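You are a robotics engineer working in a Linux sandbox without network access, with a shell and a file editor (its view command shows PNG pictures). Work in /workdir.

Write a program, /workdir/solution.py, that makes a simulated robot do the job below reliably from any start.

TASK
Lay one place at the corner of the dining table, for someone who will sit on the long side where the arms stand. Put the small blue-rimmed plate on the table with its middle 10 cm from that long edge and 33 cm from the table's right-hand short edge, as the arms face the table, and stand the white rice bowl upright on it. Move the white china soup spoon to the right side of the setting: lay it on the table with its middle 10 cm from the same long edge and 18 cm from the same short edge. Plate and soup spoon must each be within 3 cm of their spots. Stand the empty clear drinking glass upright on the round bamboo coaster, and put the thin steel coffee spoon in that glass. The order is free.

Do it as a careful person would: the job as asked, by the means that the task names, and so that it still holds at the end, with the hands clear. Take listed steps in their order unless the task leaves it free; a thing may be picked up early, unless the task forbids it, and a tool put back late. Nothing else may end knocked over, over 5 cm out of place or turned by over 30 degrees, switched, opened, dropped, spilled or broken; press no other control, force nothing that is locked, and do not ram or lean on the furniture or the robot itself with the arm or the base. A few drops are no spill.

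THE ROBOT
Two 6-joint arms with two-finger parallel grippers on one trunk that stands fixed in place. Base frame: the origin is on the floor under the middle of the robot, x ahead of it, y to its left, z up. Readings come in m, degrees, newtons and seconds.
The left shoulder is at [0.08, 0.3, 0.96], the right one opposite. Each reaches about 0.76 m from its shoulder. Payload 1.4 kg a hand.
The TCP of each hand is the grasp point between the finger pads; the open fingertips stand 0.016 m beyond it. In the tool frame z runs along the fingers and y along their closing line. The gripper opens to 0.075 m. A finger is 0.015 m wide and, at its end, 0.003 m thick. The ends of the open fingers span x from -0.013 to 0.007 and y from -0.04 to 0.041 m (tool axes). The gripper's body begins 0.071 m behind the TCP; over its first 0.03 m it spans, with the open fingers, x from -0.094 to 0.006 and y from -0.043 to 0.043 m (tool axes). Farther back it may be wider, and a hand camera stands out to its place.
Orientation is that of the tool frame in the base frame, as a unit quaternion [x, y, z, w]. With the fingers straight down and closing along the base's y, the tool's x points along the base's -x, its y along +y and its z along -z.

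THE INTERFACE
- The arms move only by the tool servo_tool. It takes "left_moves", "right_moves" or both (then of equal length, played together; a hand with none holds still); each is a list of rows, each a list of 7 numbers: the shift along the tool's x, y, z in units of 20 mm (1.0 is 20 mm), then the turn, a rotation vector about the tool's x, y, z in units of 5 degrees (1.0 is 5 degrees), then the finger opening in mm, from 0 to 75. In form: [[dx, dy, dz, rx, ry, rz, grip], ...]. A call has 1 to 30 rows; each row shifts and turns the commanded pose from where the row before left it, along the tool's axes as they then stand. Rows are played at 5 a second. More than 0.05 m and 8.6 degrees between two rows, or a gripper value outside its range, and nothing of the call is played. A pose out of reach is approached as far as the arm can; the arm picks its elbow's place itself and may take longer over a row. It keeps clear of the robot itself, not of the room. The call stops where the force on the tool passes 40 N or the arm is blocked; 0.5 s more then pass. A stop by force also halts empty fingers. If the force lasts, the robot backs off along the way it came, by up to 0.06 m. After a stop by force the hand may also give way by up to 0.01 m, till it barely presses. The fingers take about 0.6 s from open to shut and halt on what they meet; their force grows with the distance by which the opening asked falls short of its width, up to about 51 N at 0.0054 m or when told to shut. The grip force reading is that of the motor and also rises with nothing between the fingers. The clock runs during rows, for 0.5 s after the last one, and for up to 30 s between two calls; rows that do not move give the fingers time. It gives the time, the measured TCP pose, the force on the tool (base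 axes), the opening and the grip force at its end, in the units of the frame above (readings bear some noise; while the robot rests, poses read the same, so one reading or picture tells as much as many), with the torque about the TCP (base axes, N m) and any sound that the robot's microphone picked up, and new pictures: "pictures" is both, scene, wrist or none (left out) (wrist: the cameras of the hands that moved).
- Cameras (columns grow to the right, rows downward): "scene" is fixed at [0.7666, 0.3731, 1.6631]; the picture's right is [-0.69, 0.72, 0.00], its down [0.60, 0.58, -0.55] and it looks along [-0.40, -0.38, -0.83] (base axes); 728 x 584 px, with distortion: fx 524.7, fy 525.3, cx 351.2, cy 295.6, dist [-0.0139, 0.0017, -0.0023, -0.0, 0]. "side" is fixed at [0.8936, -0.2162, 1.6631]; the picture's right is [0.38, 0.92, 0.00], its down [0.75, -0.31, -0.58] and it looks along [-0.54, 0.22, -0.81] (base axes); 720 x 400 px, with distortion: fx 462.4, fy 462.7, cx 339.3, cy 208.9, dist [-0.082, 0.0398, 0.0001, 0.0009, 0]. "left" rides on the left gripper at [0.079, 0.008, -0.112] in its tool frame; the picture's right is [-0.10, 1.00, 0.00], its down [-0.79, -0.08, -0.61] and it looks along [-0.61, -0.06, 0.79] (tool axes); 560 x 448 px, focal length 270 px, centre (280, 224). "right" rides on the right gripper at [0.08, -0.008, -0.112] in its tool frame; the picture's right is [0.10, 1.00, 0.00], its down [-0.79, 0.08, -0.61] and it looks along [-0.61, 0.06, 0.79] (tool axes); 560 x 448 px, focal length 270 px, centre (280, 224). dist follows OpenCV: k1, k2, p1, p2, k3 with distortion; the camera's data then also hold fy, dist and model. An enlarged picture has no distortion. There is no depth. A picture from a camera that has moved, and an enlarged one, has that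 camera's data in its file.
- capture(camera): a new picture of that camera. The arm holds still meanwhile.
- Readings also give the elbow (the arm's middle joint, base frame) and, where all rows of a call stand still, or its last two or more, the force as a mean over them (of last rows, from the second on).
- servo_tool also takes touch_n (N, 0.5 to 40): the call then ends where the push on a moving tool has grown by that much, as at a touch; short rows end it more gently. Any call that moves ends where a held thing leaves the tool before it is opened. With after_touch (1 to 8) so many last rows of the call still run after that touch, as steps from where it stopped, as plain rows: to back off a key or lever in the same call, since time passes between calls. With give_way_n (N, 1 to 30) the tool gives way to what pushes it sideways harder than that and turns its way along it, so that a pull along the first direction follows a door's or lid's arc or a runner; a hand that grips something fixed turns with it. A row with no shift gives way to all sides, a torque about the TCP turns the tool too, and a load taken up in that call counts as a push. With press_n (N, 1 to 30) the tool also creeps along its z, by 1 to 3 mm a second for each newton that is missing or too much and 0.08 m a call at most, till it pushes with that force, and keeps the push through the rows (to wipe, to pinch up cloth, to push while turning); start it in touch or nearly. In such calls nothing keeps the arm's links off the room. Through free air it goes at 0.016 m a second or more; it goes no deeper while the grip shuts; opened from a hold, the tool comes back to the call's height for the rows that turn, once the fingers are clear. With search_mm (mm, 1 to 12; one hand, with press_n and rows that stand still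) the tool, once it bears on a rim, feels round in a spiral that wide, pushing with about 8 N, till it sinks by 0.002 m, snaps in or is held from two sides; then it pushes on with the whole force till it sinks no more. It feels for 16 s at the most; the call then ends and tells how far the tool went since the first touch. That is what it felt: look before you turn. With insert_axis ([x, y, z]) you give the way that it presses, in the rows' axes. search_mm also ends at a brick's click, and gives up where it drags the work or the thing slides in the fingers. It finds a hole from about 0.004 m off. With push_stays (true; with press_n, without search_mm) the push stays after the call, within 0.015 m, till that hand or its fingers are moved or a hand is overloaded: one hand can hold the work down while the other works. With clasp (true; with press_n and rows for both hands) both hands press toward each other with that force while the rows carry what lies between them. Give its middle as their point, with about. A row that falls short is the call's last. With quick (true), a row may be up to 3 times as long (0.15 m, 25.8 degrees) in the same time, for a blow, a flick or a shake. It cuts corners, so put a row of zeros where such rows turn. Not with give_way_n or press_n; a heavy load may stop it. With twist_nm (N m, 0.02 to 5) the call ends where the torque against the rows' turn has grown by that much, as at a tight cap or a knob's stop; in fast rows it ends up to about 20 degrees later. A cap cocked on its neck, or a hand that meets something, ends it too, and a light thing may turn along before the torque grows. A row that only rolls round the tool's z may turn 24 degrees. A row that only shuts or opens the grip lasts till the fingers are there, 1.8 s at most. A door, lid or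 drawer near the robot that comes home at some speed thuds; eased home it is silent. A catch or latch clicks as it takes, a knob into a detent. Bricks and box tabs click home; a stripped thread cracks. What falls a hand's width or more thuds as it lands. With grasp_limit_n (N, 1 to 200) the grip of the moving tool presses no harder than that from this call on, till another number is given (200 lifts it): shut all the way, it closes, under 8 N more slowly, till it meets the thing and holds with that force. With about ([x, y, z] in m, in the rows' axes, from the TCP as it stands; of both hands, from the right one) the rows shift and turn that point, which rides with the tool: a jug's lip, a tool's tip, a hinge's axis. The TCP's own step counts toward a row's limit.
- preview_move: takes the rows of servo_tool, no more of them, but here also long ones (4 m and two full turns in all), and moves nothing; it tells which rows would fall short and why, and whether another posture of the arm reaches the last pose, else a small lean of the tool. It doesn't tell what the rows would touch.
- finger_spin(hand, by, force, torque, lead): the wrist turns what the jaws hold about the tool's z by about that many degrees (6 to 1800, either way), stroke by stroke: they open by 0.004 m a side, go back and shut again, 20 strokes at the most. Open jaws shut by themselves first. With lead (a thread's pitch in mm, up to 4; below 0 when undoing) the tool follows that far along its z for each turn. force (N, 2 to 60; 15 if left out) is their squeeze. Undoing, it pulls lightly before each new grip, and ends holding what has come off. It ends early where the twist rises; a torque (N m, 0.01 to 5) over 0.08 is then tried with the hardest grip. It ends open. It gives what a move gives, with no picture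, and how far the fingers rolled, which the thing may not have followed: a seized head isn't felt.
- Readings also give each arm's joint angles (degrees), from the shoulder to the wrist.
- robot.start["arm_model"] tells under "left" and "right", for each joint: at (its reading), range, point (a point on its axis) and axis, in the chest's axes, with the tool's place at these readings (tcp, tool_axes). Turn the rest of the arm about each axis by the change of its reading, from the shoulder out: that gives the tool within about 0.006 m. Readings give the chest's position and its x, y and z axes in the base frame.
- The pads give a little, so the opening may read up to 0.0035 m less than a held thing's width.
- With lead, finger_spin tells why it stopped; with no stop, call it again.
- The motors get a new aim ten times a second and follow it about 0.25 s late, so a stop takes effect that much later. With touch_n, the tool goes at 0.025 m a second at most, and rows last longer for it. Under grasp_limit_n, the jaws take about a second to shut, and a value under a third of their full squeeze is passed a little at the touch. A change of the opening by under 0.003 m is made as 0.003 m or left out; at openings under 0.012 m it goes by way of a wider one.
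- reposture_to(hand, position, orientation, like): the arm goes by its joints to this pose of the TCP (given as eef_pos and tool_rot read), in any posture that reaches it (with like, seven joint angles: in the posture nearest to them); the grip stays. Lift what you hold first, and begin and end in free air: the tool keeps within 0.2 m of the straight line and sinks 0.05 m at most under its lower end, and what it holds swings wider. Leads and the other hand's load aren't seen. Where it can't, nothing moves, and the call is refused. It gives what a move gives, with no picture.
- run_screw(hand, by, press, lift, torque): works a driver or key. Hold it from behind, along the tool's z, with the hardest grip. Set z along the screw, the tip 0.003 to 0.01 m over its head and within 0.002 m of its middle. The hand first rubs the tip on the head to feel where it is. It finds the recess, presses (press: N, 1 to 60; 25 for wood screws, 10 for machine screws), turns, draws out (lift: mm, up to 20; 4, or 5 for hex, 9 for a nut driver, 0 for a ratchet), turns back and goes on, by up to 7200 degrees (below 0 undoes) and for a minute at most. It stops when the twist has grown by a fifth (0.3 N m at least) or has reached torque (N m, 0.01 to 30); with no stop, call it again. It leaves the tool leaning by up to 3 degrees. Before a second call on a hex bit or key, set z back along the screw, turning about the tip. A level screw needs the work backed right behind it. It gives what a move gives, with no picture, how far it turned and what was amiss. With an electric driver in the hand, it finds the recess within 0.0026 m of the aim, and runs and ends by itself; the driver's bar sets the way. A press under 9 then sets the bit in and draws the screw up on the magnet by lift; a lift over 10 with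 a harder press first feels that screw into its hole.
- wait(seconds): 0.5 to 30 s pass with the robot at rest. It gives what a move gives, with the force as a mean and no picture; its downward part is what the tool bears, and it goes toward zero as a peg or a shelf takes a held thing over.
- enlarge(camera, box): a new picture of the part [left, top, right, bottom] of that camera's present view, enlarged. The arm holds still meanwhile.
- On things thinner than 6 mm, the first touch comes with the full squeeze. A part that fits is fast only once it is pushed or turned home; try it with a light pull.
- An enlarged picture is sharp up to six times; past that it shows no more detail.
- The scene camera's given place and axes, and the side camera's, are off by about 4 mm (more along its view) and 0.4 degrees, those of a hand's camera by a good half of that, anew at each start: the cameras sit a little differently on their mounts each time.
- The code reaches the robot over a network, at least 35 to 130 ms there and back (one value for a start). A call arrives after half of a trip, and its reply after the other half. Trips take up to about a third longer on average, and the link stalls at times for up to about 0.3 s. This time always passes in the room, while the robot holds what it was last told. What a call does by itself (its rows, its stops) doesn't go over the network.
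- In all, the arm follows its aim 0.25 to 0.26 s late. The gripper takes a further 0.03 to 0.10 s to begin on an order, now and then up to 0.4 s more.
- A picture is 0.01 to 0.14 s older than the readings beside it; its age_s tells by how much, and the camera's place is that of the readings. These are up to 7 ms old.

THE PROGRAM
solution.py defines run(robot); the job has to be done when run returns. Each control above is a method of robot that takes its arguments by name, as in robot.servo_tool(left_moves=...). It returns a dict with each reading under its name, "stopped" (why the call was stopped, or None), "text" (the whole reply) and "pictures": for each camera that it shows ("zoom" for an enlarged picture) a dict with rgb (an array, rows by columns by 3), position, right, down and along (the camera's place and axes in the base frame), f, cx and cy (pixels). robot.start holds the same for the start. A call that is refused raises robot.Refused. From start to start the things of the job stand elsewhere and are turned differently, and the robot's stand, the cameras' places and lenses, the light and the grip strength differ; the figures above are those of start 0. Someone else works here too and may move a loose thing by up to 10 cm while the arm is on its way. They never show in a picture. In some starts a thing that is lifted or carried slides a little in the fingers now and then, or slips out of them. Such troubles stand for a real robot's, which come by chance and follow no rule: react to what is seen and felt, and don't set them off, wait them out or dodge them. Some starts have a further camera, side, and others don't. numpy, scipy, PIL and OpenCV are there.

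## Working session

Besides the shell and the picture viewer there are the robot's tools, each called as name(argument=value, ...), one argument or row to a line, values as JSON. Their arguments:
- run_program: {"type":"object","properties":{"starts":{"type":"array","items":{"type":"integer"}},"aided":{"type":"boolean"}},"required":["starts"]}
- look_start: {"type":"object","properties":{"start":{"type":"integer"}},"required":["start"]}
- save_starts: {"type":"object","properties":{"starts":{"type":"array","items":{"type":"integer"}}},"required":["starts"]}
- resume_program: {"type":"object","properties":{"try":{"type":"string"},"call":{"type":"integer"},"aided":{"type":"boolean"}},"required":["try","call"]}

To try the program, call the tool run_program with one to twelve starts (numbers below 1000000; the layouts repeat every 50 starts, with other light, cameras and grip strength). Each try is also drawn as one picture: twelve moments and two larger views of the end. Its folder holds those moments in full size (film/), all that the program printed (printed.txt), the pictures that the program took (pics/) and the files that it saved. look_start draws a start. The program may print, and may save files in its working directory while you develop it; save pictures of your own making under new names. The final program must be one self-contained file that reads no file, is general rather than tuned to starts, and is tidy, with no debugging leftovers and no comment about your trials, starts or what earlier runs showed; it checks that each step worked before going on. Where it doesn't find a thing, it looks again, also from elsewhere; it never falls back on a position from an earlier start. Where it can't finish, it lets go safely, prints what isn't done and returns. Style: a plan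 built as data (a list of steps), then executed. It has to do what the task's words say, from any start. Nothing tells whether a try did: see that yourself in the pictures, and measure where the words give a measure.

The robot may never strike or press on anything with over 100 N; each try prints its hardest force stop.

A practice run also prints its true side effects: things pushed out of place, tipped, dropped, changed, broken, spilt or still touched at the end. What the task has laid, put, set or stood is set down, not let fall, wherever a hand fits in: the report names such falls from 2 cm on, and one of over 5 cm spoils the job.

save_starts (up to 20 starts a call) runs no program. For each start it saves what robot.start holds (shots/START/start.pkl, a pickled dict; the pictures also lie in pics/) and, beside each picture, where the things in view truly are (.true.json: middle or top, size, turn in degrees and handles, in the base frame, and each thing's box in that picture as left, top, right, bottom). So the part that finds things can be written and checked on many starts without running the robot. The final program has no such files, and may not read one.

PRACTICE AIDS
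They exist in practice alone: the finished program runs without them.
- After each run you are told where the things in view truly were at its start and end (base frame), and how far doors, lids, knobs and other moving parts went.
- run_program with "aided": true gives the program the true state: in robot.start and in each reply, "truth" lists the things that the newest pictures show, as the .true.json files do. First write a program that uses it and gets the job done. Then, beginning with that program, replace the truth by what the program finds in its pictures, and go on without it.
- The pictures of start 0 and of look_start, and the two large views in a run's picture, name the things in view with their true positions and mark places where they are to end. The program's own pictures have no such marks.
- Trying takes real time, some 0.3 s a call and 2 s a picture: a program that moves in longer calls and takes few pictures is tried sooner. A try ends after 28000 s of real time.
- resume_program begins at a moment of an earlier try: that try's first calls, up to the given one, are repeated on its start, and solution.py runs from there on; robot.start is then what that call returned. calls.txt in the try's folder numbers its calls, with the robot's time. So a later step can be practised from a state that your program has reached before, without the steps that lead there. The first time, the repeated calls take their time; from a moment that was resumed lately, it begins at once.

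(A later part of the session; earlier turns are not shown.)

```bash
cd /workdir && ls && wc -l parts/* && ls runs | tail -30
```

```text
dev
parts
pics
runs
shots
solution.py
start0
view
  109 parts/1_base.py
  172 parts/2_view.py
  178 parts/3_things.py
   72 parts/4_linkage.py
   46 parts/5_hand.py
  182 parts/6_arm.py
  118 parts/7_scene.py
  215 parts/8_planner.py
  227 parts/9_job.py
 1319 total
003_start0
004_start0
005_start0
006_start2
006_start25
006_start7
007_start0
008_start0
008_start1
008_start2
009_start3
009_start4
009_start5
009_start6
009_start7
009_start8
010_start10
010_start11
010_start12
010_start13
010_start14
010_start15
010_start16
010_start17
010_start18
010_start19
010_start20
010_start9
```

```bash
cd /workdir && cat parts/1_base* parts/2_view* parts/3_things*
```

```text
import itertools
from collections import Counter
from dataclasses import dataclass
from functools import cached_property

import cv2
import numpy as np
from scipy.fft import fft2, ifft2
from scipy.optimize import least_squares
from scipy.spatial.transform import Rotation

# The table: its height, and its tile joints (first one from each edge, then their pitch).
TABLE_HEIGHT = 0.76
FIRST_JOINT, TILE_PITCH = 0.12, 0.195
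WORK_AREA = ((-0.02, 0.33), (-0.02, 0.85))
UP = np.array([0.0, 0.0, 1.0])


class Trouble(Exception):
    """A part of the work could not be carried through."""


# ---------------------------------------------------------------------------------------------
# Geometry. Poses are 4 x 4 matrices, single or stacked.
# ---------------------------------------------------------------------------------------------

def pose(position=(0, 0, 0), rotation=np.eye(3)):
    position, rotation = np.asarray(position, float), np.asarray(rotation, float)
    out = np.zeros(np.broadcast_shapes(position.shape[:-1], rotation.shape[:-2]) + (4, 4))
    out[..., :3, :3], out[..., :3, 3], out[..., 3, 3] = rotation, position, 1
    return out


def rotation(vector):
    vector = np.asarray(vector, float)
    return Rotation.from_rotvec(vector.reshape(-1, 3)).as_matrix().reshape(vector.shape + (3,))


def turn(axis, degrees):
    return rotation(np.radians(degrees)[..., None] * np.eye(3)["xyz".index(axis)])


def aimed(azimuth, tilt, roll=0):
    """The tool's axes with its fingers tilted from straight down toward the azimuth, then rolled."""
    return turn("z", azimuth) @ turn("y", 180 - tilt) @ turn("z", roll)


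def rotation_between(a, b):
    """The rotation vector, in the common frame, that turns pose a's axes into pose b's."""
    return Rotation.from_matrix(b[..., :3, :3] @ np.swapaxes(a[..., :3, :3], -1, -2)).as_rotvec()


def difference(a, b):
    """The change that nudges pose a into pose b."""
    return np.concatenate([(b - a)[..., :3, 3], rotation_between(a, b)], -1)


def nudged(base, change):
    """The pose shifted by change[:3] and turned about its own origin by change[3:]."""
    change = np.asarray(change, float)
    return pose(base[..., :3, 3] + change[..., :3], rotation(change[..., 3:]) @ base[..., :3, :3])


def shifted(base, shift):
    return pose(base[..., :3, 3] + shift, base[..., :3, :3])


def place(poses, points):
    """Points (m, 3) of a body at each of the poses."""
    return points @ np.swapaxes(poses[..., :3, :3], -1, -2) + poses[..., None, :3, 3]


def inverse(poses):
    return np.linalg.inv(poses)


def heading(vector):
    return np.degrees(np.arctan2(vector[..., 1], vector[..., 0]))


def length(vector):
    return np.linalg.norm(vector, axis=-1)


def unit(vector):
    return vector / (length(vector)[..., None] + 1e-12)


def lattice(*axes):
    return np.stack(np.meshgrid(*axes, indexing="ij"), -1).reshape(-1, len(axes))


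def nearest_rotation(matrix):
    u, _, v = np.linalg.svd(np.asarray(matrix, float))
    return u @ v


def polyline(corners, spacing):
    corners = np.asarray(corners, float)
    legs = [np.linspace(a, b, int(np.ceil(length(b - a) / spacing)), endpoint=False)
            for a, b in zip(corners, corners[1:])]
    return np.vstack(legs + [corners[-1:]])


def ring(radius, z, count=48, start=0, end=360):
    angle = np.radians(np.linspace(start, end, count + 1))
    return np.c_[np.c_[np.cos(angle), np.sin(angle)] * radius, np.full(count + 1, z)]


# ---------------------------------------------------------------------------------------------
# Pictures, and where they were taken from
# ---------------------------------------------------------------------------------------------

CHANNELS = {
    "white": lambda rgb: rgb.min(-1),
    "grey": lambda rgb: rgb.mean(-1),
    "blue": lambda rgb: rgb[..., 2] - rgb[..., 0],
    "orange": lambda rgb: rgb[..., 0] - rgb[..., 2],
    "joint": lambda rgb: rgb[..., 0] - 0.7 * rgb[..., 1] - 0.3 * rgb[..., 2],
}


def camera_pose(picture):
    axes = np.transpose([picture["right"], picture["down"], picture["along"]])
    return pose(picture["position"], nearest_rotation(axes))


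def sample(image, pixels):
    """The image's values at the pixels (..., 2); zero outside it."""
    flat = np.clip(pixels, -9, 9999).astype(np.float32).reshape(-1, 2)
    rows = np.resize(flat, (-(-len(flat) // 1024), 1024, 2))
    values = cv2.remap(image, rows, None, cv2.INTER_LINEAR)
    return values.reshape((-1,) + image.shape[2:])[:len(flat)].reshape(pixels.shape[:-1] + image.shape[2:])


def edge_field(image, blur, contrast):
    """The image's gradient, saturating towards length 1 above the contrast (levels a pixel)."""
    smooth = cv2.GaussianBlur(image, (0, 0), blur)
    gradient = np.dstack([cv2.Sobel(smooth, cv2.CV_32F, 1, 0), cv2.Sobel(smooth, cv2.CV_32F, 0, 1)]) / 8
    return gradient / np.sqrt((gradient ** 2).sum(-1, keepdims=True) + contrast ** 2)


class View:
    """An undistorted picture with the pose of its camera."""

    def __init__(self, picture, where):
        self.pose = where
        self.focal = np.array([picture["f"], picture.get("fy", picture["f"])])
        self.centre = np.array([picture["cx"], picture["cy"]]) - 0.5
        self.rgb = picture["rgb"].astype(np.float32)
        self.clear = np.ones(self.rgb.shape[:2], np.float32)
        if "dist" in picture:
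            lens = np.diag([*self.focal, 1.0])
            lens[:2, 2] = self.centre
            self.rgb, self.clear = (cv2.undistort(image, lens, np.array(picture["dist"], float))
                                    for image in (self.rgb, self.clear))
            self.clear = cv2.erode(np.floor(self.clear + 0.01), np.ones((7, 7)))
        self._edges = {}

    def pixels(self, points, where=None):
        where = self.pose if where is None else where
        local = (points - where[..., None, :3, 3]) @ where[..., :3, :3]
        return local[..., :2] / np.maximum(local[..., 2:], 1e-4) * self.focal + self.centre

    def distance(self, point):
        return length(point - self.pose[:3, 3])

    def hide(self, points):
        """Leaves out the part of the picture that a body with these corners covers."""
        hull = cv2.convexHull(np.clip(self.pixels(points), -5000, 5000).astype(np.int32))
        cv2.fillConvexPoly(self.clear, hull, 0)
        cv2.polylines(self.clear, [hull], True, 0, 7)

    def edges(self, channel, blur, contrast):
        key = channel, blur, contrast
        if key not in self._edges:
            self._edges[key] = edge_field(CHANNELS[channel](self.rgb), blur, contrast) * self.clear[..., None]
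        return self._edges[key]

    def top_view(self, image, xs, ys, z):
        """The image as it lies on the level plane at height z; rows follow x, columns y."""
        return sample(image, self.pixels(lattice(xs, ys, [z]))).reshape(len(xs), len(ys), *image.shape[2:])

    @cached_property
    def joints(self):
        """How much each pixel looks like a thin orange tile joint."""
        orange = cv2.GaussianBlur(CHANNELS["joint"](self.rgb), (0, 0), 0.8)
        disc = cv2.getStructuringElement(cv2.MORPH_ELLIPSE, (15, 15))
        return cv2.morphologyEx(orange, cv2.MORPH_TOPHAT, disc) * self.clear


def joint_lines():
    """Points on the tile joints of the table's near part, and the joints' directions there."""
    places = FIRST_JOINT + TILE_PITCH * np.arange(6)
    long = lattice(places[:3], np.arange(0.006, 1.1, 0.007), [0])
    short = lattice(np.arange(0.006, 0.56, 0.007), places, [0])
    return np.vstack([long, short]), np.repeat([[0, 1, 0], [1, 0, 0]], [len(long), len(short)], axis=0)


def find_corner(views):
    """The table's near right corner (x, y), from views whose poses are in the base frame."""
    step = 0.002
    xs, ys = np.arange(0.1, 1.0, step), np.arange(-0.8, 0.7, step)
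    joints, borders = np.zeros((2, len(xs), len(ys))), np.zeros((2, len(xs), len(ys)))
    for view in views:
        seen = cv2.erode(np.floor(view.top_view(view.clear, xs, ys, TABLE_HEIGHT) + 0.01), np.ones((9, 9)))
        ridge = np.clip(view.top_view(view.joints, xs, ys, TABLE_HEIGHT) / 25, 0, 1)
        warmth = edge_field(view.top_view(CHANNELS["orange"](view.rgb), xs, ys, TABLE_HEIGHT), 2, 2)
        for axis, along in enumerate([(41, 1), (1, 41)]):
            line = cv2.blur(ridge * seen, along)
            joints[axis] += line - cv2.blur(line, (15, 15))
            borders[axis] += warmth[..., 1 - axis] * seen

    def beyond(image, axis, reach):
        """At each cell, the mean of the image from there on along the axis."""
        size = (int(reach / step), 1) if axis else (1, int(reach / step))
        return cv2.blur(image, size, anchor=(0, 0), borderType=cv2.BORDER_CONSTANT)

    score = 0
    for axis, reach in enumerate([0.7, 0.3]):
        lines = cv2.GaussianBlur(beyond(joints[axis], 1 - axis, reach), (0, 0), 1.5)
        score = score + beyond(borders[axis], 1 - axis, reach)
        for k in range(-1, 2 + axis):
            offset = round((FIRST_JOINT + k * TILE_PITCH) / step)
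            score = score + np.roll(lines, -offset, axis) * (1 if k >= 0 else -1)
    i, j = np.unravel_index(score[:len(xs) // 2, :len(ys) // 2].argmax(), (len(xs) // 2, len(ys) // 2))
    return np.array([xs[i], ys[j]])


def register(view, spread, farthest):
    """Fits the view's pose to the tile joints up to a distance.

    spread is the covariance of the present pose's error. Returns the change of the pose, the
    covariance that remains and the number of joint points that fit.
    """
    points, directions = joint_lines()
    margin, distance = np.abs(view.pixels(points) - view.centre) - view.centre, view.distance(points)
    keep = (margin < 30).all(1) & (distance > 0.07) & (distance < farthest)
    points, directions, distance = points[keep], directions[keep], distance[keep]
    if len(points) < 2:
        return np.zeros(6), spread, 0
    first, root = view.pose, np.linalg.cholesky(spread)

    guesses = np.random.default_rng(0).normal(0, 1.3, (8000, 6)) @ root.T
    ridge = cv2.GaussianBlur(np.clip(view.joints - 8, 0, 20), (0, 0), 3)
    change = guesses[np.argmax(sample(ridge, view.pixels(points[::2], nudged(first, guesses))) @ (1 / distance[::2]))]

    def misfit(change):
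        return ((view.pixels(points[found], nudged(first, change)) - seen) * normals[found]).sum(1)

    def residuals(change):
        error = misfit(change)
        return np.r_[np.sign(error) * scale * np.sqrt(np.log1p((error / scale) ** 2)), np.linalg.solve(root, change)]

    for span in (10, 5, 3):
        now = nudged(first, change)
        pixels = view.pixels(points, now)
        normals = unit(view.pixels(points + 1e-3 * directions, now) - pixels)[:, ::-1] * [-1, 1]
        steps = np.arange(-span - 5, span + 5.1, 0.5)
        across = pixels[:, None] + steps[:, None] * normals[:, None]
        profiles = sample(view.joints, across)
        best = np.where(np.abs(steps) <= span, profiles, 0).argmax(1)
        peak = profiles[np.arange(len(points)), best]
        found = (peak > 14) & (sample(view.clear, across).min(1) > 0.5)
        weights = np.maximum(profiles - peak[:, None] / 2, 0) * (np.abs(steps - steps[best, None]) <= 6)
        offsets = weights[found] @ steps / weights[found].sum(1)
        seen, scale = pixels[found] + offsets[:, None] * normals[found], max(0.5, span / 8)
        solution = least_squares(residuals, change, x_scale=np.sqrt(np.diag(spread)))
        change = solution.x
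    return change, inverse(solution.jac.T @ solution.jac), int((np.abs(misfit(change)) < 1).sum())


def fixed_views(pictures, corner):
    """Views of the fixed cameras in the table frame, each fitted to the tile joints."""
    views = {}
    for name, picture in pictures.items():
        view = views[name] = View(picture, pose([*-corner, -TABLE_HEIGHT]) @ camera_pose(picture))
        view.pose = nudged(view.pose, register(view, np.diag([0.008] * 3 + [0.01] * 3) ** 2, 3.0)[0])
    return views


# ---------------------------------------------------------------------------------------------
# The things, and finding them. A thing's frame lies on the table under its middle; a spoon's
# x runs from the handle to the bowl.
# ---------------------------------------------------------------------------------------------

@dataclass
class Stroke:
    """A piece of outline, anticlockwise from above. The channel rises inward (sign 1), falls
    inward (-1) or just changes (0)."""
    points: np.ndarray
    channel: str
    sign: int = 1
    weight: float = 1.0


@dataclass
class Shape:
    outline: list
    level: float                 # height of the outline's most telling part
    columns: np.ndarray          # the room it takes: upright cylinders (x, y, radius, top)
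    headings: tuple = (0,)       # the ways it can be turned that look different
    contrast: float = 10.0
    sure: float = 0.5            # the match from which one picture counts as showing it
    faces_camera: bool = False   # the outline is a silhouette, given for a camera along x
    foot: float = 0.0            # the radius that it stands on
    floor: float = 0.0           # the height at which it bears another thing

    @property
    def round(self):
        return len(self.headings) == 1


def spoon_shape(handle, bowl, **rest):
    """handle: stations (x, half width, z); bowl: (x, half length, half width, z)."""
    side = polyline(handle, 0.004)
    oval = ring(bowl[1:3], bowl[3], 20, -160, 160) + [bowl[0], 0, 0]
    spine = polyline(handle, 0.012)
    columns = [(x, 0, half, z) for x, half, z in spine]
    columns += [(bowl[0] + k * (bowl[1] - bowl[2]), 0, bowl[2], bowl[3]) for k in (-1, 1)]
    return Shape([Stroke(np.vstack([side[::-1], side * [1, -1, 1]]), "white", weight=1.5), Stroke(oval, "white")],
                 columns=np.array(columns), headings=tuple(range(0, 360, 4)), **rest)


PLATE_RADIUS, PLATE_RIM = 0.080, 0.021
BOWL_RADIUS, BOWL_RIM = 0.055, 0.056
GLASS_RADIUS, GLASS_FOOT, GLASS_FLOOR, GLASS_RIM = 0.036, 0.0295, 0.008, 0.085
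COASTER_RADIUS, COASTER_TOP = 0.047, 0.006
GLASS_SIDE = polyline([ring(GLASS_FOOT, 0.004, 1, 84)[0], ring(GLASS_RADIUS, GLASS_RIM - 0.004, 1, 84)[0]], 0.006)

SHAPES = {
    "plate": Shape(
        [Stroke(ring(0.0742, 0.019), "blue", -1), Stroke(ring(0.0742, 0.019), "white"),
         Stroke(ring(PLATE_RADIUS, PLATE_RIM), "white")],
        PLATE_RIM, np.array([(0, 0, PLATE_RADIUS, PLATE_RIM)]), sure=0.28, foot=0.05, floor=0.008),
    "bowl": Shape(
        [Stroke(ring(BOWL_RADIUS, BOWL_RIM), "white")],
        BOWL_RIM, np.array([(0, 0, BOWL_RADIUS, BOWL_RIM)]), sure=0.4, foot=0.033),
    "coaster": Shape(
        [Stroke(ring(COASTER_RADIUS - 0.001, COASTER_TOP - 0.001), "orange")],
        COASTER_TOP, np.array([(0, 0, COASTER_RADIUS, COASTER_TOP)]), sure=0.28, floor=COASTER_TOP),
    "glass": Shape(
        [Stroke(ring(GLASS_RADIUS, GLASS_RIM), "grey", 0, 2.0),
         Stroke(GLASS_SIDE, "grey", 0, 0.6), Stroke(GLASS_SIDE * [1, -1, 1], "grey", 0, 0.6),
         Stroke(ring(GLASS_FOOT, 0.002, 14, -70, 70), "grey", 0, 0.3)],
        GLASS_RIM, np.array([(0, 0, GLASS_RADIUS, GLASS_RIM)]), contrast=4.0, sure=0.25, faces_camera=True,
        foot=GLASS_FOOT, floor=GLASS_FLOOR),
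    "soup spoon": spoon_shape(
        [(-0.068, 0.0066, 0.0025), (-0.047, 0.0082, 0.0066), (-0.005, 0.0046, 0.0184), (0.011, 0.0046, 0.0125)],
        (0.039, 0.028, 0.020, 0.012), level=0.012, sure=0.55),
    "coffee spoon": spoon_shape(
        [(-0.075, 0.0035, 0.003), (-0.050, 0.0041, 0.0065), (0.025, 0.0025, 0.0103), (0.044, 0.0023, 0.0065)],
        (0.059, 0.0157, 0.011, 0.005), level=0.007, sure=0.5),
}
# The upper part of the coffee spoon's handle, along z from the spoon's tip, whichever way it is rolled.
HANDLE = Shape([Stroke(polyline([(0, side, 0.08), (0, side, 0.148)], 0.003), "grey", 0) for side in (-0.003, 0.003)],
               0, None, contrast=2.0, sure=0.24, faces_camera=True)


def match(shape, view, poses, blur=1):
    """How well the view shows the outline at each pose (at most 1), and the part of it in sight."""
    toward = place(inverse(poses), view.pose[None, :3, 3])[:, 0]
    if shape.faces_camera:
        poses = poses @ pose(rotation=turn("z", heading(toward)))
    score = in_sight = 0
    for stroke in shape.outline:
        pixels = view.pixels(place(poses, stroke.points))
        middles, legs = (pixels[:, 1:] + pixels[:, :-1]) / 2, np.diff(pixels, axis=1)
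        legs /= length(legs)[..., None] + 1e-9
        edges = sample(view.edges(stroke.channel, blur, shape.contrast), middles)
        across = edges[..., 0] * legs[..., 1] - edges[..., 1] * legs[..., 0]
        if stroke.sign:
            fit = stroke.sign * across * np.sign(toward[:, 2:])
        else:
            fit = across ** 2 - (edges * legs).sum(-1) ** 2
        score = score + stroke.weight * fit.mean(1)
        in_sight = in_sight + stroke.weight * sample(view.clear, middles).mean(1)
    total = sum(stroke.weight for stroke in shape.outline)
    return score / total, in_sight / total


def best_fit(shape, views, start, vary, steps):
    """Searches round the start, in ever finer steps (m). vary(pose, step) gives the poses to try."""
    for step in steps:
        poses = vary(start, step)
        total = 0
        for view in views:
            step_in_pixels = step * view.focal[0] / view.distance(start[:3, 3])
            total = total + match(shape, view, poses, 1 if step_in_pixels < 2 else 2 if step_in_pixels < 4 else 3)[0]
        start = poses[np.argmax(total)]
    return start


def refine(shape, views, start, steps=(0.002, 0.0008, 0.0003)):
    """The best fitting pose near the start for a thing that stands on a level surface."""
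    reach = np.arange(-3, 4)
    changes = lattice(reach, reach, [0], [0], [0], [0] if shape.round else 15 * reach)
    return best_fit(shape, views, start, lambda at, step: nudged(at, changes * step), steps)


def evidence(shape, views, where):
    """The match in each of the views that has enough of the outline in sight, best first."""
    results = [np.ravel(match(shape, view, where[None])) for view in views]
    return sorted((score / max(in_sight, 0.6) for score, in_sight in results if in_sight > 0.3), reverse=True)


def sighting(shape, views, expected):
    """The thing's pose, if one of the views shows it within millimetres of the expected one."""
    where = refine(shape, views, expected)
    return where if max(evidence(shape, views, where), default=0) > shape.sure else None


def proposals(shape, views, z, count):
    """The likeliest poses in the whole work area, from top views at the outline's level."""
    step, half = 0.002, 45
    xs, ys = (np.arange(low - half * step, high + half * step, step) for low, high in WORK_AREA)
    strokes = [stroke for stroke in shape.outline if np.ptp(stroke.points[:, 2]) < 0.02
               and abs(stroke.points[:, 2].mean() - shape.level) < 0.01]

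    def as_complex(vectors, sign):
        numbers = vectors[..., 0] + 1j * vectors[..., 1]
        return sign * numbers if sign else numbers ** 2

    spectra = []
    for stroke in strokes:
        total = 0
        for view in views:
            top = view.top_view(CHANNELS[stroke.channel](view.rgb), xs, ys, z + shape.level)
            clear = cv2.erode(view.top_view(view.clear, xs, ys, z + shape.level), np.ones((5, 5)))
            total = total + as_complex(edge_field(top, 0.9, shape.contrast)[..., ::-1], stroke.sign) * clear
        spectra.append(fft2(total.astype(np.complex64)))
    scores = []
    for angle in shape.headings:
        product = 0
        for stroke, spectrum in zip(strokes, spectra):
            points = polyline(stroke.points @ turn("z", angle).T, step / 2)[:, :2]
            legs = np.diff(points, axis=0)
            inward = legs[:, ::-1] * [-1, 1] / length(legs)[:, None]
            kernel = np.zeros(spectrum.shape, np.complex64)
            np.add.at(kernel, tuple(np.round(points[1:] / step).astype(int).T),
                      as_complex(inward, abs(stroke.sign)) * stroke.weight / len(legs))
            product = product + spectrum * fft2(kernel).conj()
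        scores.append(ifft2(product).real[half:-half, half:-half])
    best, which = np.max(scores, 0), np.argmax(scores, 0)
    peaks = np.argwhere(best == cv2.dilate(best, np.ones((9, 9))))
    peaks = peaks[np.argsort(-best[tuple(peaks.T)])[:count]]
    return [pose([xs[i + half], ys[j + half], z], turn("z", shape.headings[which[i, j]])) for i, j in peaks]


def leaning_match(views, glass):
    """The best match of a handle that stands on the glass's floor and leans on its rim, and its pose."""
    rims, tips = lattice(np.arange(360), np.arange(-0.028, -0.015, 0.002)).T
    leans = np.degrees(np.arctan2(GLASS_RADIUS - 0.003 - tips, GLASS_RIM - GLASS_FLOOR))
    poses = glass @ pose(rotation=turn("z", rims)) @ pose(np.outer(tips, [1, 0, 0]) + GLASS_FLOOR * UP, turn("y", leans))
    scores, in_sight = np.sum([match(HANDLE, view, poses) for view in views], 0)
    scores /= in_sight + 0.5
    return scores.max(), poses[scores.argmax()]
```

```bash
cd /workdir && cat parts/4_* parts/5_* parts/6_* parts/7_*
```

```text
# ---------------------------------------------------------------------------------------------
# An arm's joints. Their angles are in radians.
# ---------------------------------------------------------------------------------------------

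JOINTS = [0, 1, 3, 4, 5, 6]
LEAST_BEND = np.radians(12)


def spin(axis, angles):
    return rotation(np.asarray(angles)[..., None] * axis)


def turned(rotations, vectors):
    return (rotations @ vectors[..., None])[..., 0]


def angle_about(axis, a, b):
    return np.arctan2(np.cross(a, b) @ axis, (a * b).sum(-1) - (a @ axis) * (b @ axis))


class Linkage:
    """The arm as its motors know it: a yaw joint, three pitch joints, wrist yaw and roll."""

    def __init__(self, model, chest):
        self.axes = unit(np.array(model["axis"])[JOINTS]) @ chest[:3, :3].T
        self.points = place(chest, np.array(model["point"])[JOINTS])
        self.home = np.radians(model["at"])[JOINTS]
        self.limits = np.radians(model["range"])[JOINTS].T
        self.tcp = chest @ pose(model["tcp"], nearest_rotation(np.transpose(model["tool_axes"])))
        self.bend = angle_about(self.axes[1], *np.diff(self.points[1:4], axis=0))
        self.limits[0, 2] = max(self.limits[0, 2], self.home[2] - self.bend + LEAST_BEND)

    def motions(self, angles):
        """How each link has moved from its home."""
        turns = rotation((angles - self.home)[..., None] * self.axes)
        own = pose(self.points - turned(turns, self.points), turns)
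        return list(itertools.accumulate(np.moveaxis(own, -3, 0), np.matmul))

    def tool(self, angles):
        return self.motions(angles)[-1] @ self.tcp

    def solve(self, tools):
        """The joint angles for the tool poses; for one out of reach, the elbow is past its limit."""
        (yaw, pitch, _, _, swing, roll), (base, shoulder, elbow, hinge, _, hub) = self.axes, self.points
        wrist = hub + roll * ((self.points[4] - hub) @ roll)
        motion = tools @ inverse(self.tcp)
        reach = place(motion, wrist[None])[..., 0, :] - base
        yawed = angle_about(yaw, wrist - base, reach)
        back = spin(yaw, -yawed)
        rest = back @ motion[..., :3, :3]
        fingers = rest @ roll
        pitched = angle_about(pitch, swing, np.cross(pitch, fingers) * (swing @ np.cross(pitch, roll)))
        swung = angle_about(swing, roll, turned(spin(pitch, -pitched), fingers))
        rolled = angle_about(roll, swing, spin(swing, -swung) @ spin(pitch, -pitched) @ rest @ swing)
        span = turned(back, reach) + base - spin(pitch, pitched) @ (wrist - hinge) - shoulder
        upper, fore = elbow - shoulder, hinge - elbow
        cosine = (length(span) ** 2 - upper @ upper - fore @ fore) / (2 * length(upper) * length(fore))
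        bent = np.arccos(np.clip(cosine, -1, 1)) - self.bend
        raised = angle_about(pitch, upper + spin(pitch, bent) @ fore, span)
        return self.home + np.stack([yawed, raised, bent, pitched - raised - bent, swung, rolled], -1)

    def margin(self, angles):
        return np.minimum(angles - self.limits[0], self.limits[1] - angles).min(-1)

    def levers(self, angles, point):
        """The torque on each joint for each newton that weighs on the point of the tool."""
        motions = np.stack(self.motions(angles), -3)
        axes = turned(motions[..., :3, :3], self.axes)
        hubs = turned(motions[..., :3, :3], self.points) + motions[..., :3, 3]
        return np.cross(axes, place(self.tool(angles), point[None]) - hubs) @ -UP


# ---------------------------------------------------------------------------------------------
# The hand's shape, in the tool frame
# ---------------------------------------------------------------------------------------------

FULLY_OPEN = 0.075
FINGERTIP = 0.016
# Cross-sections of a finger: (z, x of its slanted back, thickness). Its front is at x = 0.005.
FINGER = np.array([(FINGERTIP, -0.004, 0.003), (0.004, -0.016, 0.005), (-0.013, -0.029, 0.009),
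                   (-0.035, -0.047, 0.018), (-0.057, -0.090, 0.024), (-0.068, -0.090, 0.025)])
FINGER_FRONT = 0.005
BODY = lattice(np.linspace(-0.094, 0.006, 5), np.linspace(-0.043, 0.043, 5), [-0.071, -0.101])
# An open fingertip as the hand's camera sees it.
FINGER_OUTLINE = polyline([(-0.033, 0, -0.019), (-0.016, 0, 0.004), (-0.004, 0, 0.0145), (0.005, 0.0017, 0.0153),
                           (0.005, 0.0035, 0.0113), (0.005, 0.009, -0.013), (0.005, 0.0185, -0.035)],
                          0.002) + [0, FULLY_OPEN / 2, 0]
FINGERS = Shape([Stroke(FINGER_OUTLINE[::-1], "grey"), Stroke(FINGER_OUTLINE * [1, -1, 1], "grey")], 0, None)


def finger_points(opening):
    """Points along the edges of the two fingers."""
    edges = [polyline([(x, y, z) for x, y, z in np.broadcast(back, side, FINGER[:, 0])], 0.012)
             for back in (FINGER_FRONT, FINGER[:, 1]) for side in (0, FINGER[:, 2])]
    finger = np.vstack(edges) + [0, opening / 2, 0]
    return finger, finger * [1, -1, 1]


def balls(points, radius):
    return np.c_[points, np.broadcast_to(radius, len(points))]


def hand_balls(opening, camera):
    """Balls (x, y, z, radius) that outline the fingers, the body, the wrist and the camera."""
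    return np.vstack([
        balls(np.vstack([*finger_points(opening), BODY]), 0),
        balls(lattice([-0.044], [0], np.arange(-0.12, -0.23, -0.025)), 0.036),
        balls(polyline([(0, 0, camera[2]), camera], 0.015), 0.008),
        balls([camera], 0.02)])


def fit_mount(view):
    """The camera's true place on the hand, from a view of the open fingers in the tool frame."""
    shifts = lattice(*[np.arange(-4, 5)] * 3) * [1, 1, 2] @ view.pose[:3, :3].T
    fingers = best_fit(FINGERS, [view], pose(), lambda at, step: shifted(at, shifts * step), (0.0012, 0.0005, 0.0002))
    return inverse(fingers) @ view.pose


# ---------------------------------------------------------------------------------------------
# Moving an arm, and learning from its camera where the hand truly is
# ---------------------------------------------------------------------------------------------

FRICTION = np.radians([0.32, 0.67, 0.45, 0.36, 0.35, 0.33])    # how far a joint stays behind its aim
BACKLASH = np.radians([0.09, 0.04, 0.03, 0.02, 0.05, 0.03])    # the part of that which no reading shows
STIFFNESS = np.array([80, 80, 80, 10, 10, 10])                 # N m a radian
# Likely size of an arm's errors: joint offsets, place and turn of its base and of its camera.
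ERROR_SIZES = np.r_[np.radians([1, 1, 1, 2.5, 2.5, 2.5]), [0.008] * 3, [0.012] * 3, [0.0007] * 3, [0.005] * 3]
UNEXPLAINED = np.diag([0.0008] * 3 + [0.002] * 3) ** 2
SLOW, STEADY, BRISK = 0.008, 0.018, 0.03                       # metres a row
ROWS_A_CALL = 30


@dataclass
class Load:
    """What a hand is at: the thing, the grip's number, the hand's pose in the thing's frame, where
    the thing came from and how much of its weight the hand bears."""
    name: str
    grip: int
    hand: np.ndarray
    origin: np.ndarray
    weight: float = 0.0


class Arm:
    """Takes and gives true poses of the hand in the table frame."""

    def __init__(self, robot, side, to_table):
        start = robot.start
        self.robot, self.side, self.to_table = robot, side, to_table
        chest = to_table @ pose(start["chest position"], np.transpose(start["chest axes"]))
        self.linkage = Linkage(start["arm_model"][side], chest)
        self.base = self.linkage.points[0]
        self.opening, self.load = FULLY_OPEN, None
        self.lead, self.sag = np.zeros(6), np.zeros(6)
        self.note(start)
        self.aim = self.angles

        picture = start["pictures"][side]
        self.mount = fit_mount(View(picture, inverse(self.linkage.tool(self.angles)) @ to_table @ camera_pose(picture)))
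        self.errors, self.doubt = np.zeros(len(ERROR_SIZES)), np.diag(ERROR_SIZES ** 2)
        # The readings have the fingertips' place nearly right, however far off their direction is.
        slopes = self.slopes(self.hand_at)[:3]
        self.doubt -= self.doubt @ slopes.T @ inverse(slopes @ self.doubt @ slopes.T + 0.008 ** 2 * np.eye(3)) \
            @ slopes @ self.doubt

    def note(self, reply):
        tool = pose(reply[f"{self.side}_eef_pos"], Rotation.from_quat(reply[f"{self.side}_tool_rot"]).as_matrix())
        self.angles = self.linkage.solve(self.to_table @ tool) - BACKLASH * self.lead / FRICTION
        self.width = reply[f"{self.side}_gripper_width"]

    def footing(self, errors):
        return nudged(pose(self.base), errors[..., 6:12]) @ pose(-self.base)

    def hand_at(self, angles, errors=None):
        errors = self.errors if errors is None else errors
        return self.footing(errors) @ self.linkage.tool(angles + errors[..., :6])

    def camera_at(self, angles, errors):
        return self.hand_at(angles, errors) @ nudged(pose(), errors[..., 12:]) @ self.mount

    def slopes(self, pose_at):
        """How the pose changes with each of the errors."""
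        trials = self.errors + 1e-5 * np.eye(len(self.errors))
        return difference(pose_at(self.angles, self.errors), pose_at(self.angles, trials)).T / 1e-5

    @property
    def hand(self):
        return self.hand_at(self.angles)

    def angles_for(self, hands):
        return self.linkage.solve(inverse(self.footing(self.errors)) @ hands) - self.errors[:6]

    def margin(self, hands):
        return self.linkage.margin(self.angles_for(hands))

    def balls(self, opening):
        return hand_balls(opening, self.mount[:3, 3])

    def look(self):
        """A view from the hand. Its fit to the tile joints corrects the arm's errors (a Kalman step)."""
        picture = self.robot.capture(camera=self.side)["pictures"][self.side]
        view = View(picture, self.camera_at(self.angles, self.errors))
        for part in (*finger_points(self.width), BODY):
            view.hide(place(self.hand, part))
        slopes = self.slopes(self.camera_at)
        spread = slopes @ self.doubt @ slopes.T + UNEXPLAINED
        change, remaining, fitting = register(view, spread, 0.6)
        if fitting >= 20:
            gain = self.doubt @ slopes.T @ inverse(spread)
            self.errors = self.errors + gain @ change
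            self.doubt = self.doubt - gain @ (spread - remaining) @ gain.T
            view.pose = nudged(view.pose, change)
        return view

    def levers(self, angles):
        centre = place(inverse(self.load.hand), SHAPES[self.load.name].level / 2 * UP[None])[0]
        return self.linkage.levers(angles, centre)

    def droop(self, angles):
        """How far the weight in the hand pulls each joint from its aim."""
        return self.load.weight * self.levers(angles) / STIFFNESS if self.load else np.zeros(6)

    def send(self, rows, **options):
        reply = self.robot.servo_tool(**{f"{self.side}_moves": rows.tolist()}, **options)
        self.note(reply)
        reason = reply["stopped"] or next((key for key in reply if "out of reach" in key), None)
        if reason:
            self.aim, self.lead, self.sag = self.angles, np.zeros(6), np.zeros(6)
            raise Trouble(f"the {self.side} arm stopped: {reason}")

    def play(self, aims, pace):
        """Moves the aim through the joint angles, easing in and out."""
        aims = np.vstack([self.aim, aims])
        tools = self.linkage.tool(aims)
        changes = difference(tools[:-1], tools[1:])
        effort = np.r_[0, np.cumsum(np.maximum(length(changes[:, :3]), 0.25 * length(changes[:, 3:])) / pace + 1e-9)]
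        count = int(np.ceil(effort[-1])) + 2
        speeds = np.minimum(np.minimum(np.arange(count), np.arange(count)[::-1]) + 1, 3)
        marks = np.r_[0, np.cumsum(speeds)] / speeds.sum() * effort[-1]
        tools = self.linkage.tool(np.transpose([np.interp(marks, effort, joint) for joint in aims.T]))
        steps = difference(pose(), inverse(tools[:-1]) @ tools[1:])
        rows = np.c_[steps[:, :3] / 0.02, np.degrees(steps[:, 3:]) / 5, np.full(count, 1000 * self.opening)]
        for first in range(0, count, ROWS_A_CALL):
            self.send(rows[first:first + ROWS_A_CALL])
        self.aim = aims[-1]

    def follow(self, path, pace):
        """Takes the arm along the joint angles, aiming each joint ahead by its friction."""
        leads = []
        for change in np.diff(path, axis=0, prepend=self.angles[None]):
            self.lead = np.clip(self.lead + 20 * change, -FRICTION, FRICTION)
            leads.append(self.lead)
        self.play(path + leads + self.sag - self.droop(path), pace)

    def path(self, start, goal, bulge=(0, 0, 0)):
        """Joint angles that take the hand along a line or a bow; what is level stays so."""
        ends = self.angles_for(np.array([start, goal]))
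        change = difference(start, goal)
        count = int(length(change[:3]) / 0.012 + np.abs(ends[1] - ends[0]).max() / 0.08) + 2
        share = np.linspace(0, 1, count + 1)[:, None]
        axes = self.hand_at(ends[0] + share * (ends[1] - ends[0]))[:, :3, :3]
        if start[2, :3] @ goal[2, :3] > np.cos(np.radians(12)):
            upward = unit(start[2, :3] + share * (goal - start)[2, :3])
            axes = rotation(np.cross(turned(axes, upward), UP)) @ axes
        return self.angles_for(pose(start[:3, 3] + share * change[:3] + np.sin(np.pi * share) * bulge, axes))

    def go(self, goal, pace=SLOW):
        path = self.path(self.hand, goal)
        if self.linkage.margin(path[-1]) < 0:
            raise Trouble(f"the {self.side} arm does not reach")
        self.follow(path[1:], pace)

    def settle(self, goal, within=0.0025):
        """Brings the hand to the goal in free air, making up for what still holds it off."""
        for _ in range(3):
            miss = difference(self.hand, goal)
            if length(miss[:3]) < within and length(miss[3:]) < np.radians(1.5):
                return
            lag = self.aim - self.angles - self.lead - self.sag + self.droop(self.angles)
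            self.sag = self.sag + 0.6 * lag
            self.go(goal)

    def press(self, depth):
        """Aims the load lower, the way that the soft joints give, so that it is not dragged along
        what it stands on. Tells how far it has sunk."""
        before, levers = self.angles, self.levers(self.angles)
        give = levers / STIFFNESS
        self.follow((before + depth * give / (levers @ give))[None], SLOW)
        return levers @ (self.angles - before)

    def relax(self):
        """Stops pushing, and carrying weight, without moving."""
        self.lead, self.sag = np.zeros(6), np.zeros(6)
        self.play(self.angles, SLOW)

    def grip(self, opening, **options):
        self.opening = opening
        self.send(np.array([[0] * 6 + [1000 * opening]] * 2, float), **options)


# ---------------------------------------------------------------------------------------------
# What is known about the table
# ---------------------------------------------------------------------------------------------

SUPPORTS = {"glass": "coaster", "bowl": "plate"}
FARTHEST_SHIFT = 0.13
# Obstacles are upright cylinders (x, y, radius, bottom, top). Beyond the coaster, the table is
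# taken by other things, and farther back by tall ones.
TABLE = np.array([(0, 0, 9, -1, 0)])
FAR_SIDE = np.array([(9.297, 0.4, 9, 0, 0.07), (9.42, 0.4, 9, 0, 0.25)])
ANYTHING = np.array([(0, 0, 9, 0, GLASS_RIM + COASTER_TOP)])


def on_end(where):
    return abs(where[2, 0]) > 0.5


def columns(name, where):
    own = SHAPES[name].columns
    tops = place(where, own[:, [0, 1, 3]])
    return np.c_[tops[:, :2], own[:, 2], np.zeros(len(own)), tops[:, 2]]


def apart(a, b):
    return length((a - b)[..., :2, 3])


def surroundings(where, reach):
    return where[:3, 3] + lattice([-reach, reach], [-reach, reach], [0, 0.1])


class Scene:
    """The arms, the fixed cameras and the things' poses, all in the table frame."""

    def __init__(self, robot):
        self.robot = robot
        pictures = {name: picture for name, picture in robot.start["pictures"].items() if name in ("scene", "side")}
        corner = find_corner([View(picture, camera_pose(picture)) for picture in pictures.values()])
        self.cameras = fixed_views(pictures, corner)
        self.arms = [Arm(robot, side, pose([*-corner, -TABLE_HEIGHT])) for side in ("left", "right")]
        self.things, self.tries = {}, Counter()

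    def zoom(self, points=lattice([-0.01, 0.33], [-0.01, 0.78], [0, 0.1])):
        """New views from the fixed cameras, enlarged to just hold the points."""
        views = []
        for name, camera in self.cameras.items():
            pixels, size = camera.pixels(points), np.array(camera.clear.shape[::-1])
            low, high = np.clip(pixels.min(0), 0, size - 40), np.clip(pixels.max(0), 40, size)
            box = [int(value) for value in (*low, *high)]
            views.append(View(self.robot.enlarge(camera=name, box=box)["pictures"]["zoom"], camera.pose))
        return views

    def obstacles(self, *without):
        """The room that the other things take. A spoon that stands in the glass goes with it."""
        return np.vstack([FAR_SIDE] + [columns(name, where) for name, where in self.things.items()
                                       if name not in without and not (on_end(where) and "glass" in without)])

    def forget(self, name):
        self.things = {other: where for other, where in self.things.items()
                       if other != name and not (on_end(where) and name == "glass")}

    def grounded(self, name, where):
        """The pose at the height of what lies under it."""
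        support = SUPPORTS.get(name)
        on_it = support in self.things and apart(where, self.things[support]) < SHAPES[support].columns[0, 2]
        return pose([*where[:2, 3], SHAPES[support].floor if on_it else 0], where[:3, :3])

    def shows(self, name, views):
        """Whether one of the views shows the thing where it should be."""
        return sighting(SHAPES[name], views, self.things[name]) is not None

    def confirm(self, name, views):
        """The same, and the thing's pose is refined."""
        where = sighting(SHAPES[name], views, self.things[name])
        if where is not None:
            self.things[name] = self.grounded(name, where)
        return where is not None

    def find(self, name, views):
        """The pose at which the views agree in showing the thing, or None."""
        shape = SHAPES[name]
        alike = [where for other, where in self.things.items() if other != name and not SHAPES[other].round]
        best, most = None, 0
        for guess in proposals(shape, views, 0, 6):
            where = refine(shape, views, self.grounded(name, guess))
            scores = evidence(shape, views, where)
            if not shape.round and any(apart(where, other) < 0.025 for other in alike):
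                continue
            if sum(scores) > most and np.mean(scores[:2]) > shape.sure + 0.12:
                best, most = where, sum(scores)
        return best

    def seek_missing(self, views):
        for name in SHAPES:
            if name in self.things:
                continue
            where = self.find(name, views)
            if where is None and name == "coffee spoon" and "glass" in self.things:
                where = self.find_in_glass(views)
            if where is not None:
                self.things[name] = where

    def notice_moves(self, views):
        """Raises Trouble if the views show a thing in a new place. A hidden one counts as unmoved."""
        for name, before in list(self.things.items()):
            if on_end(before) or self.confirm(name, views):
                continue
            where = self.find(name, views)
            if where is not None and apart(where, before) < FARTHEST_SHIFT:
                self.things[name] = where
                raise Trouble(f"the {name} has been moved")

    def find_in_glass(self, views):
        """The pose at which the views show the coffee spoon leaning in the glass, or None."""
        score, handle = leaning_match(views, pose(self.things["glass"][:3, 3]))
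        return handle @ pose(0.075 * UP, turn("y", 90)) if score > HANDLE.sure else None
```

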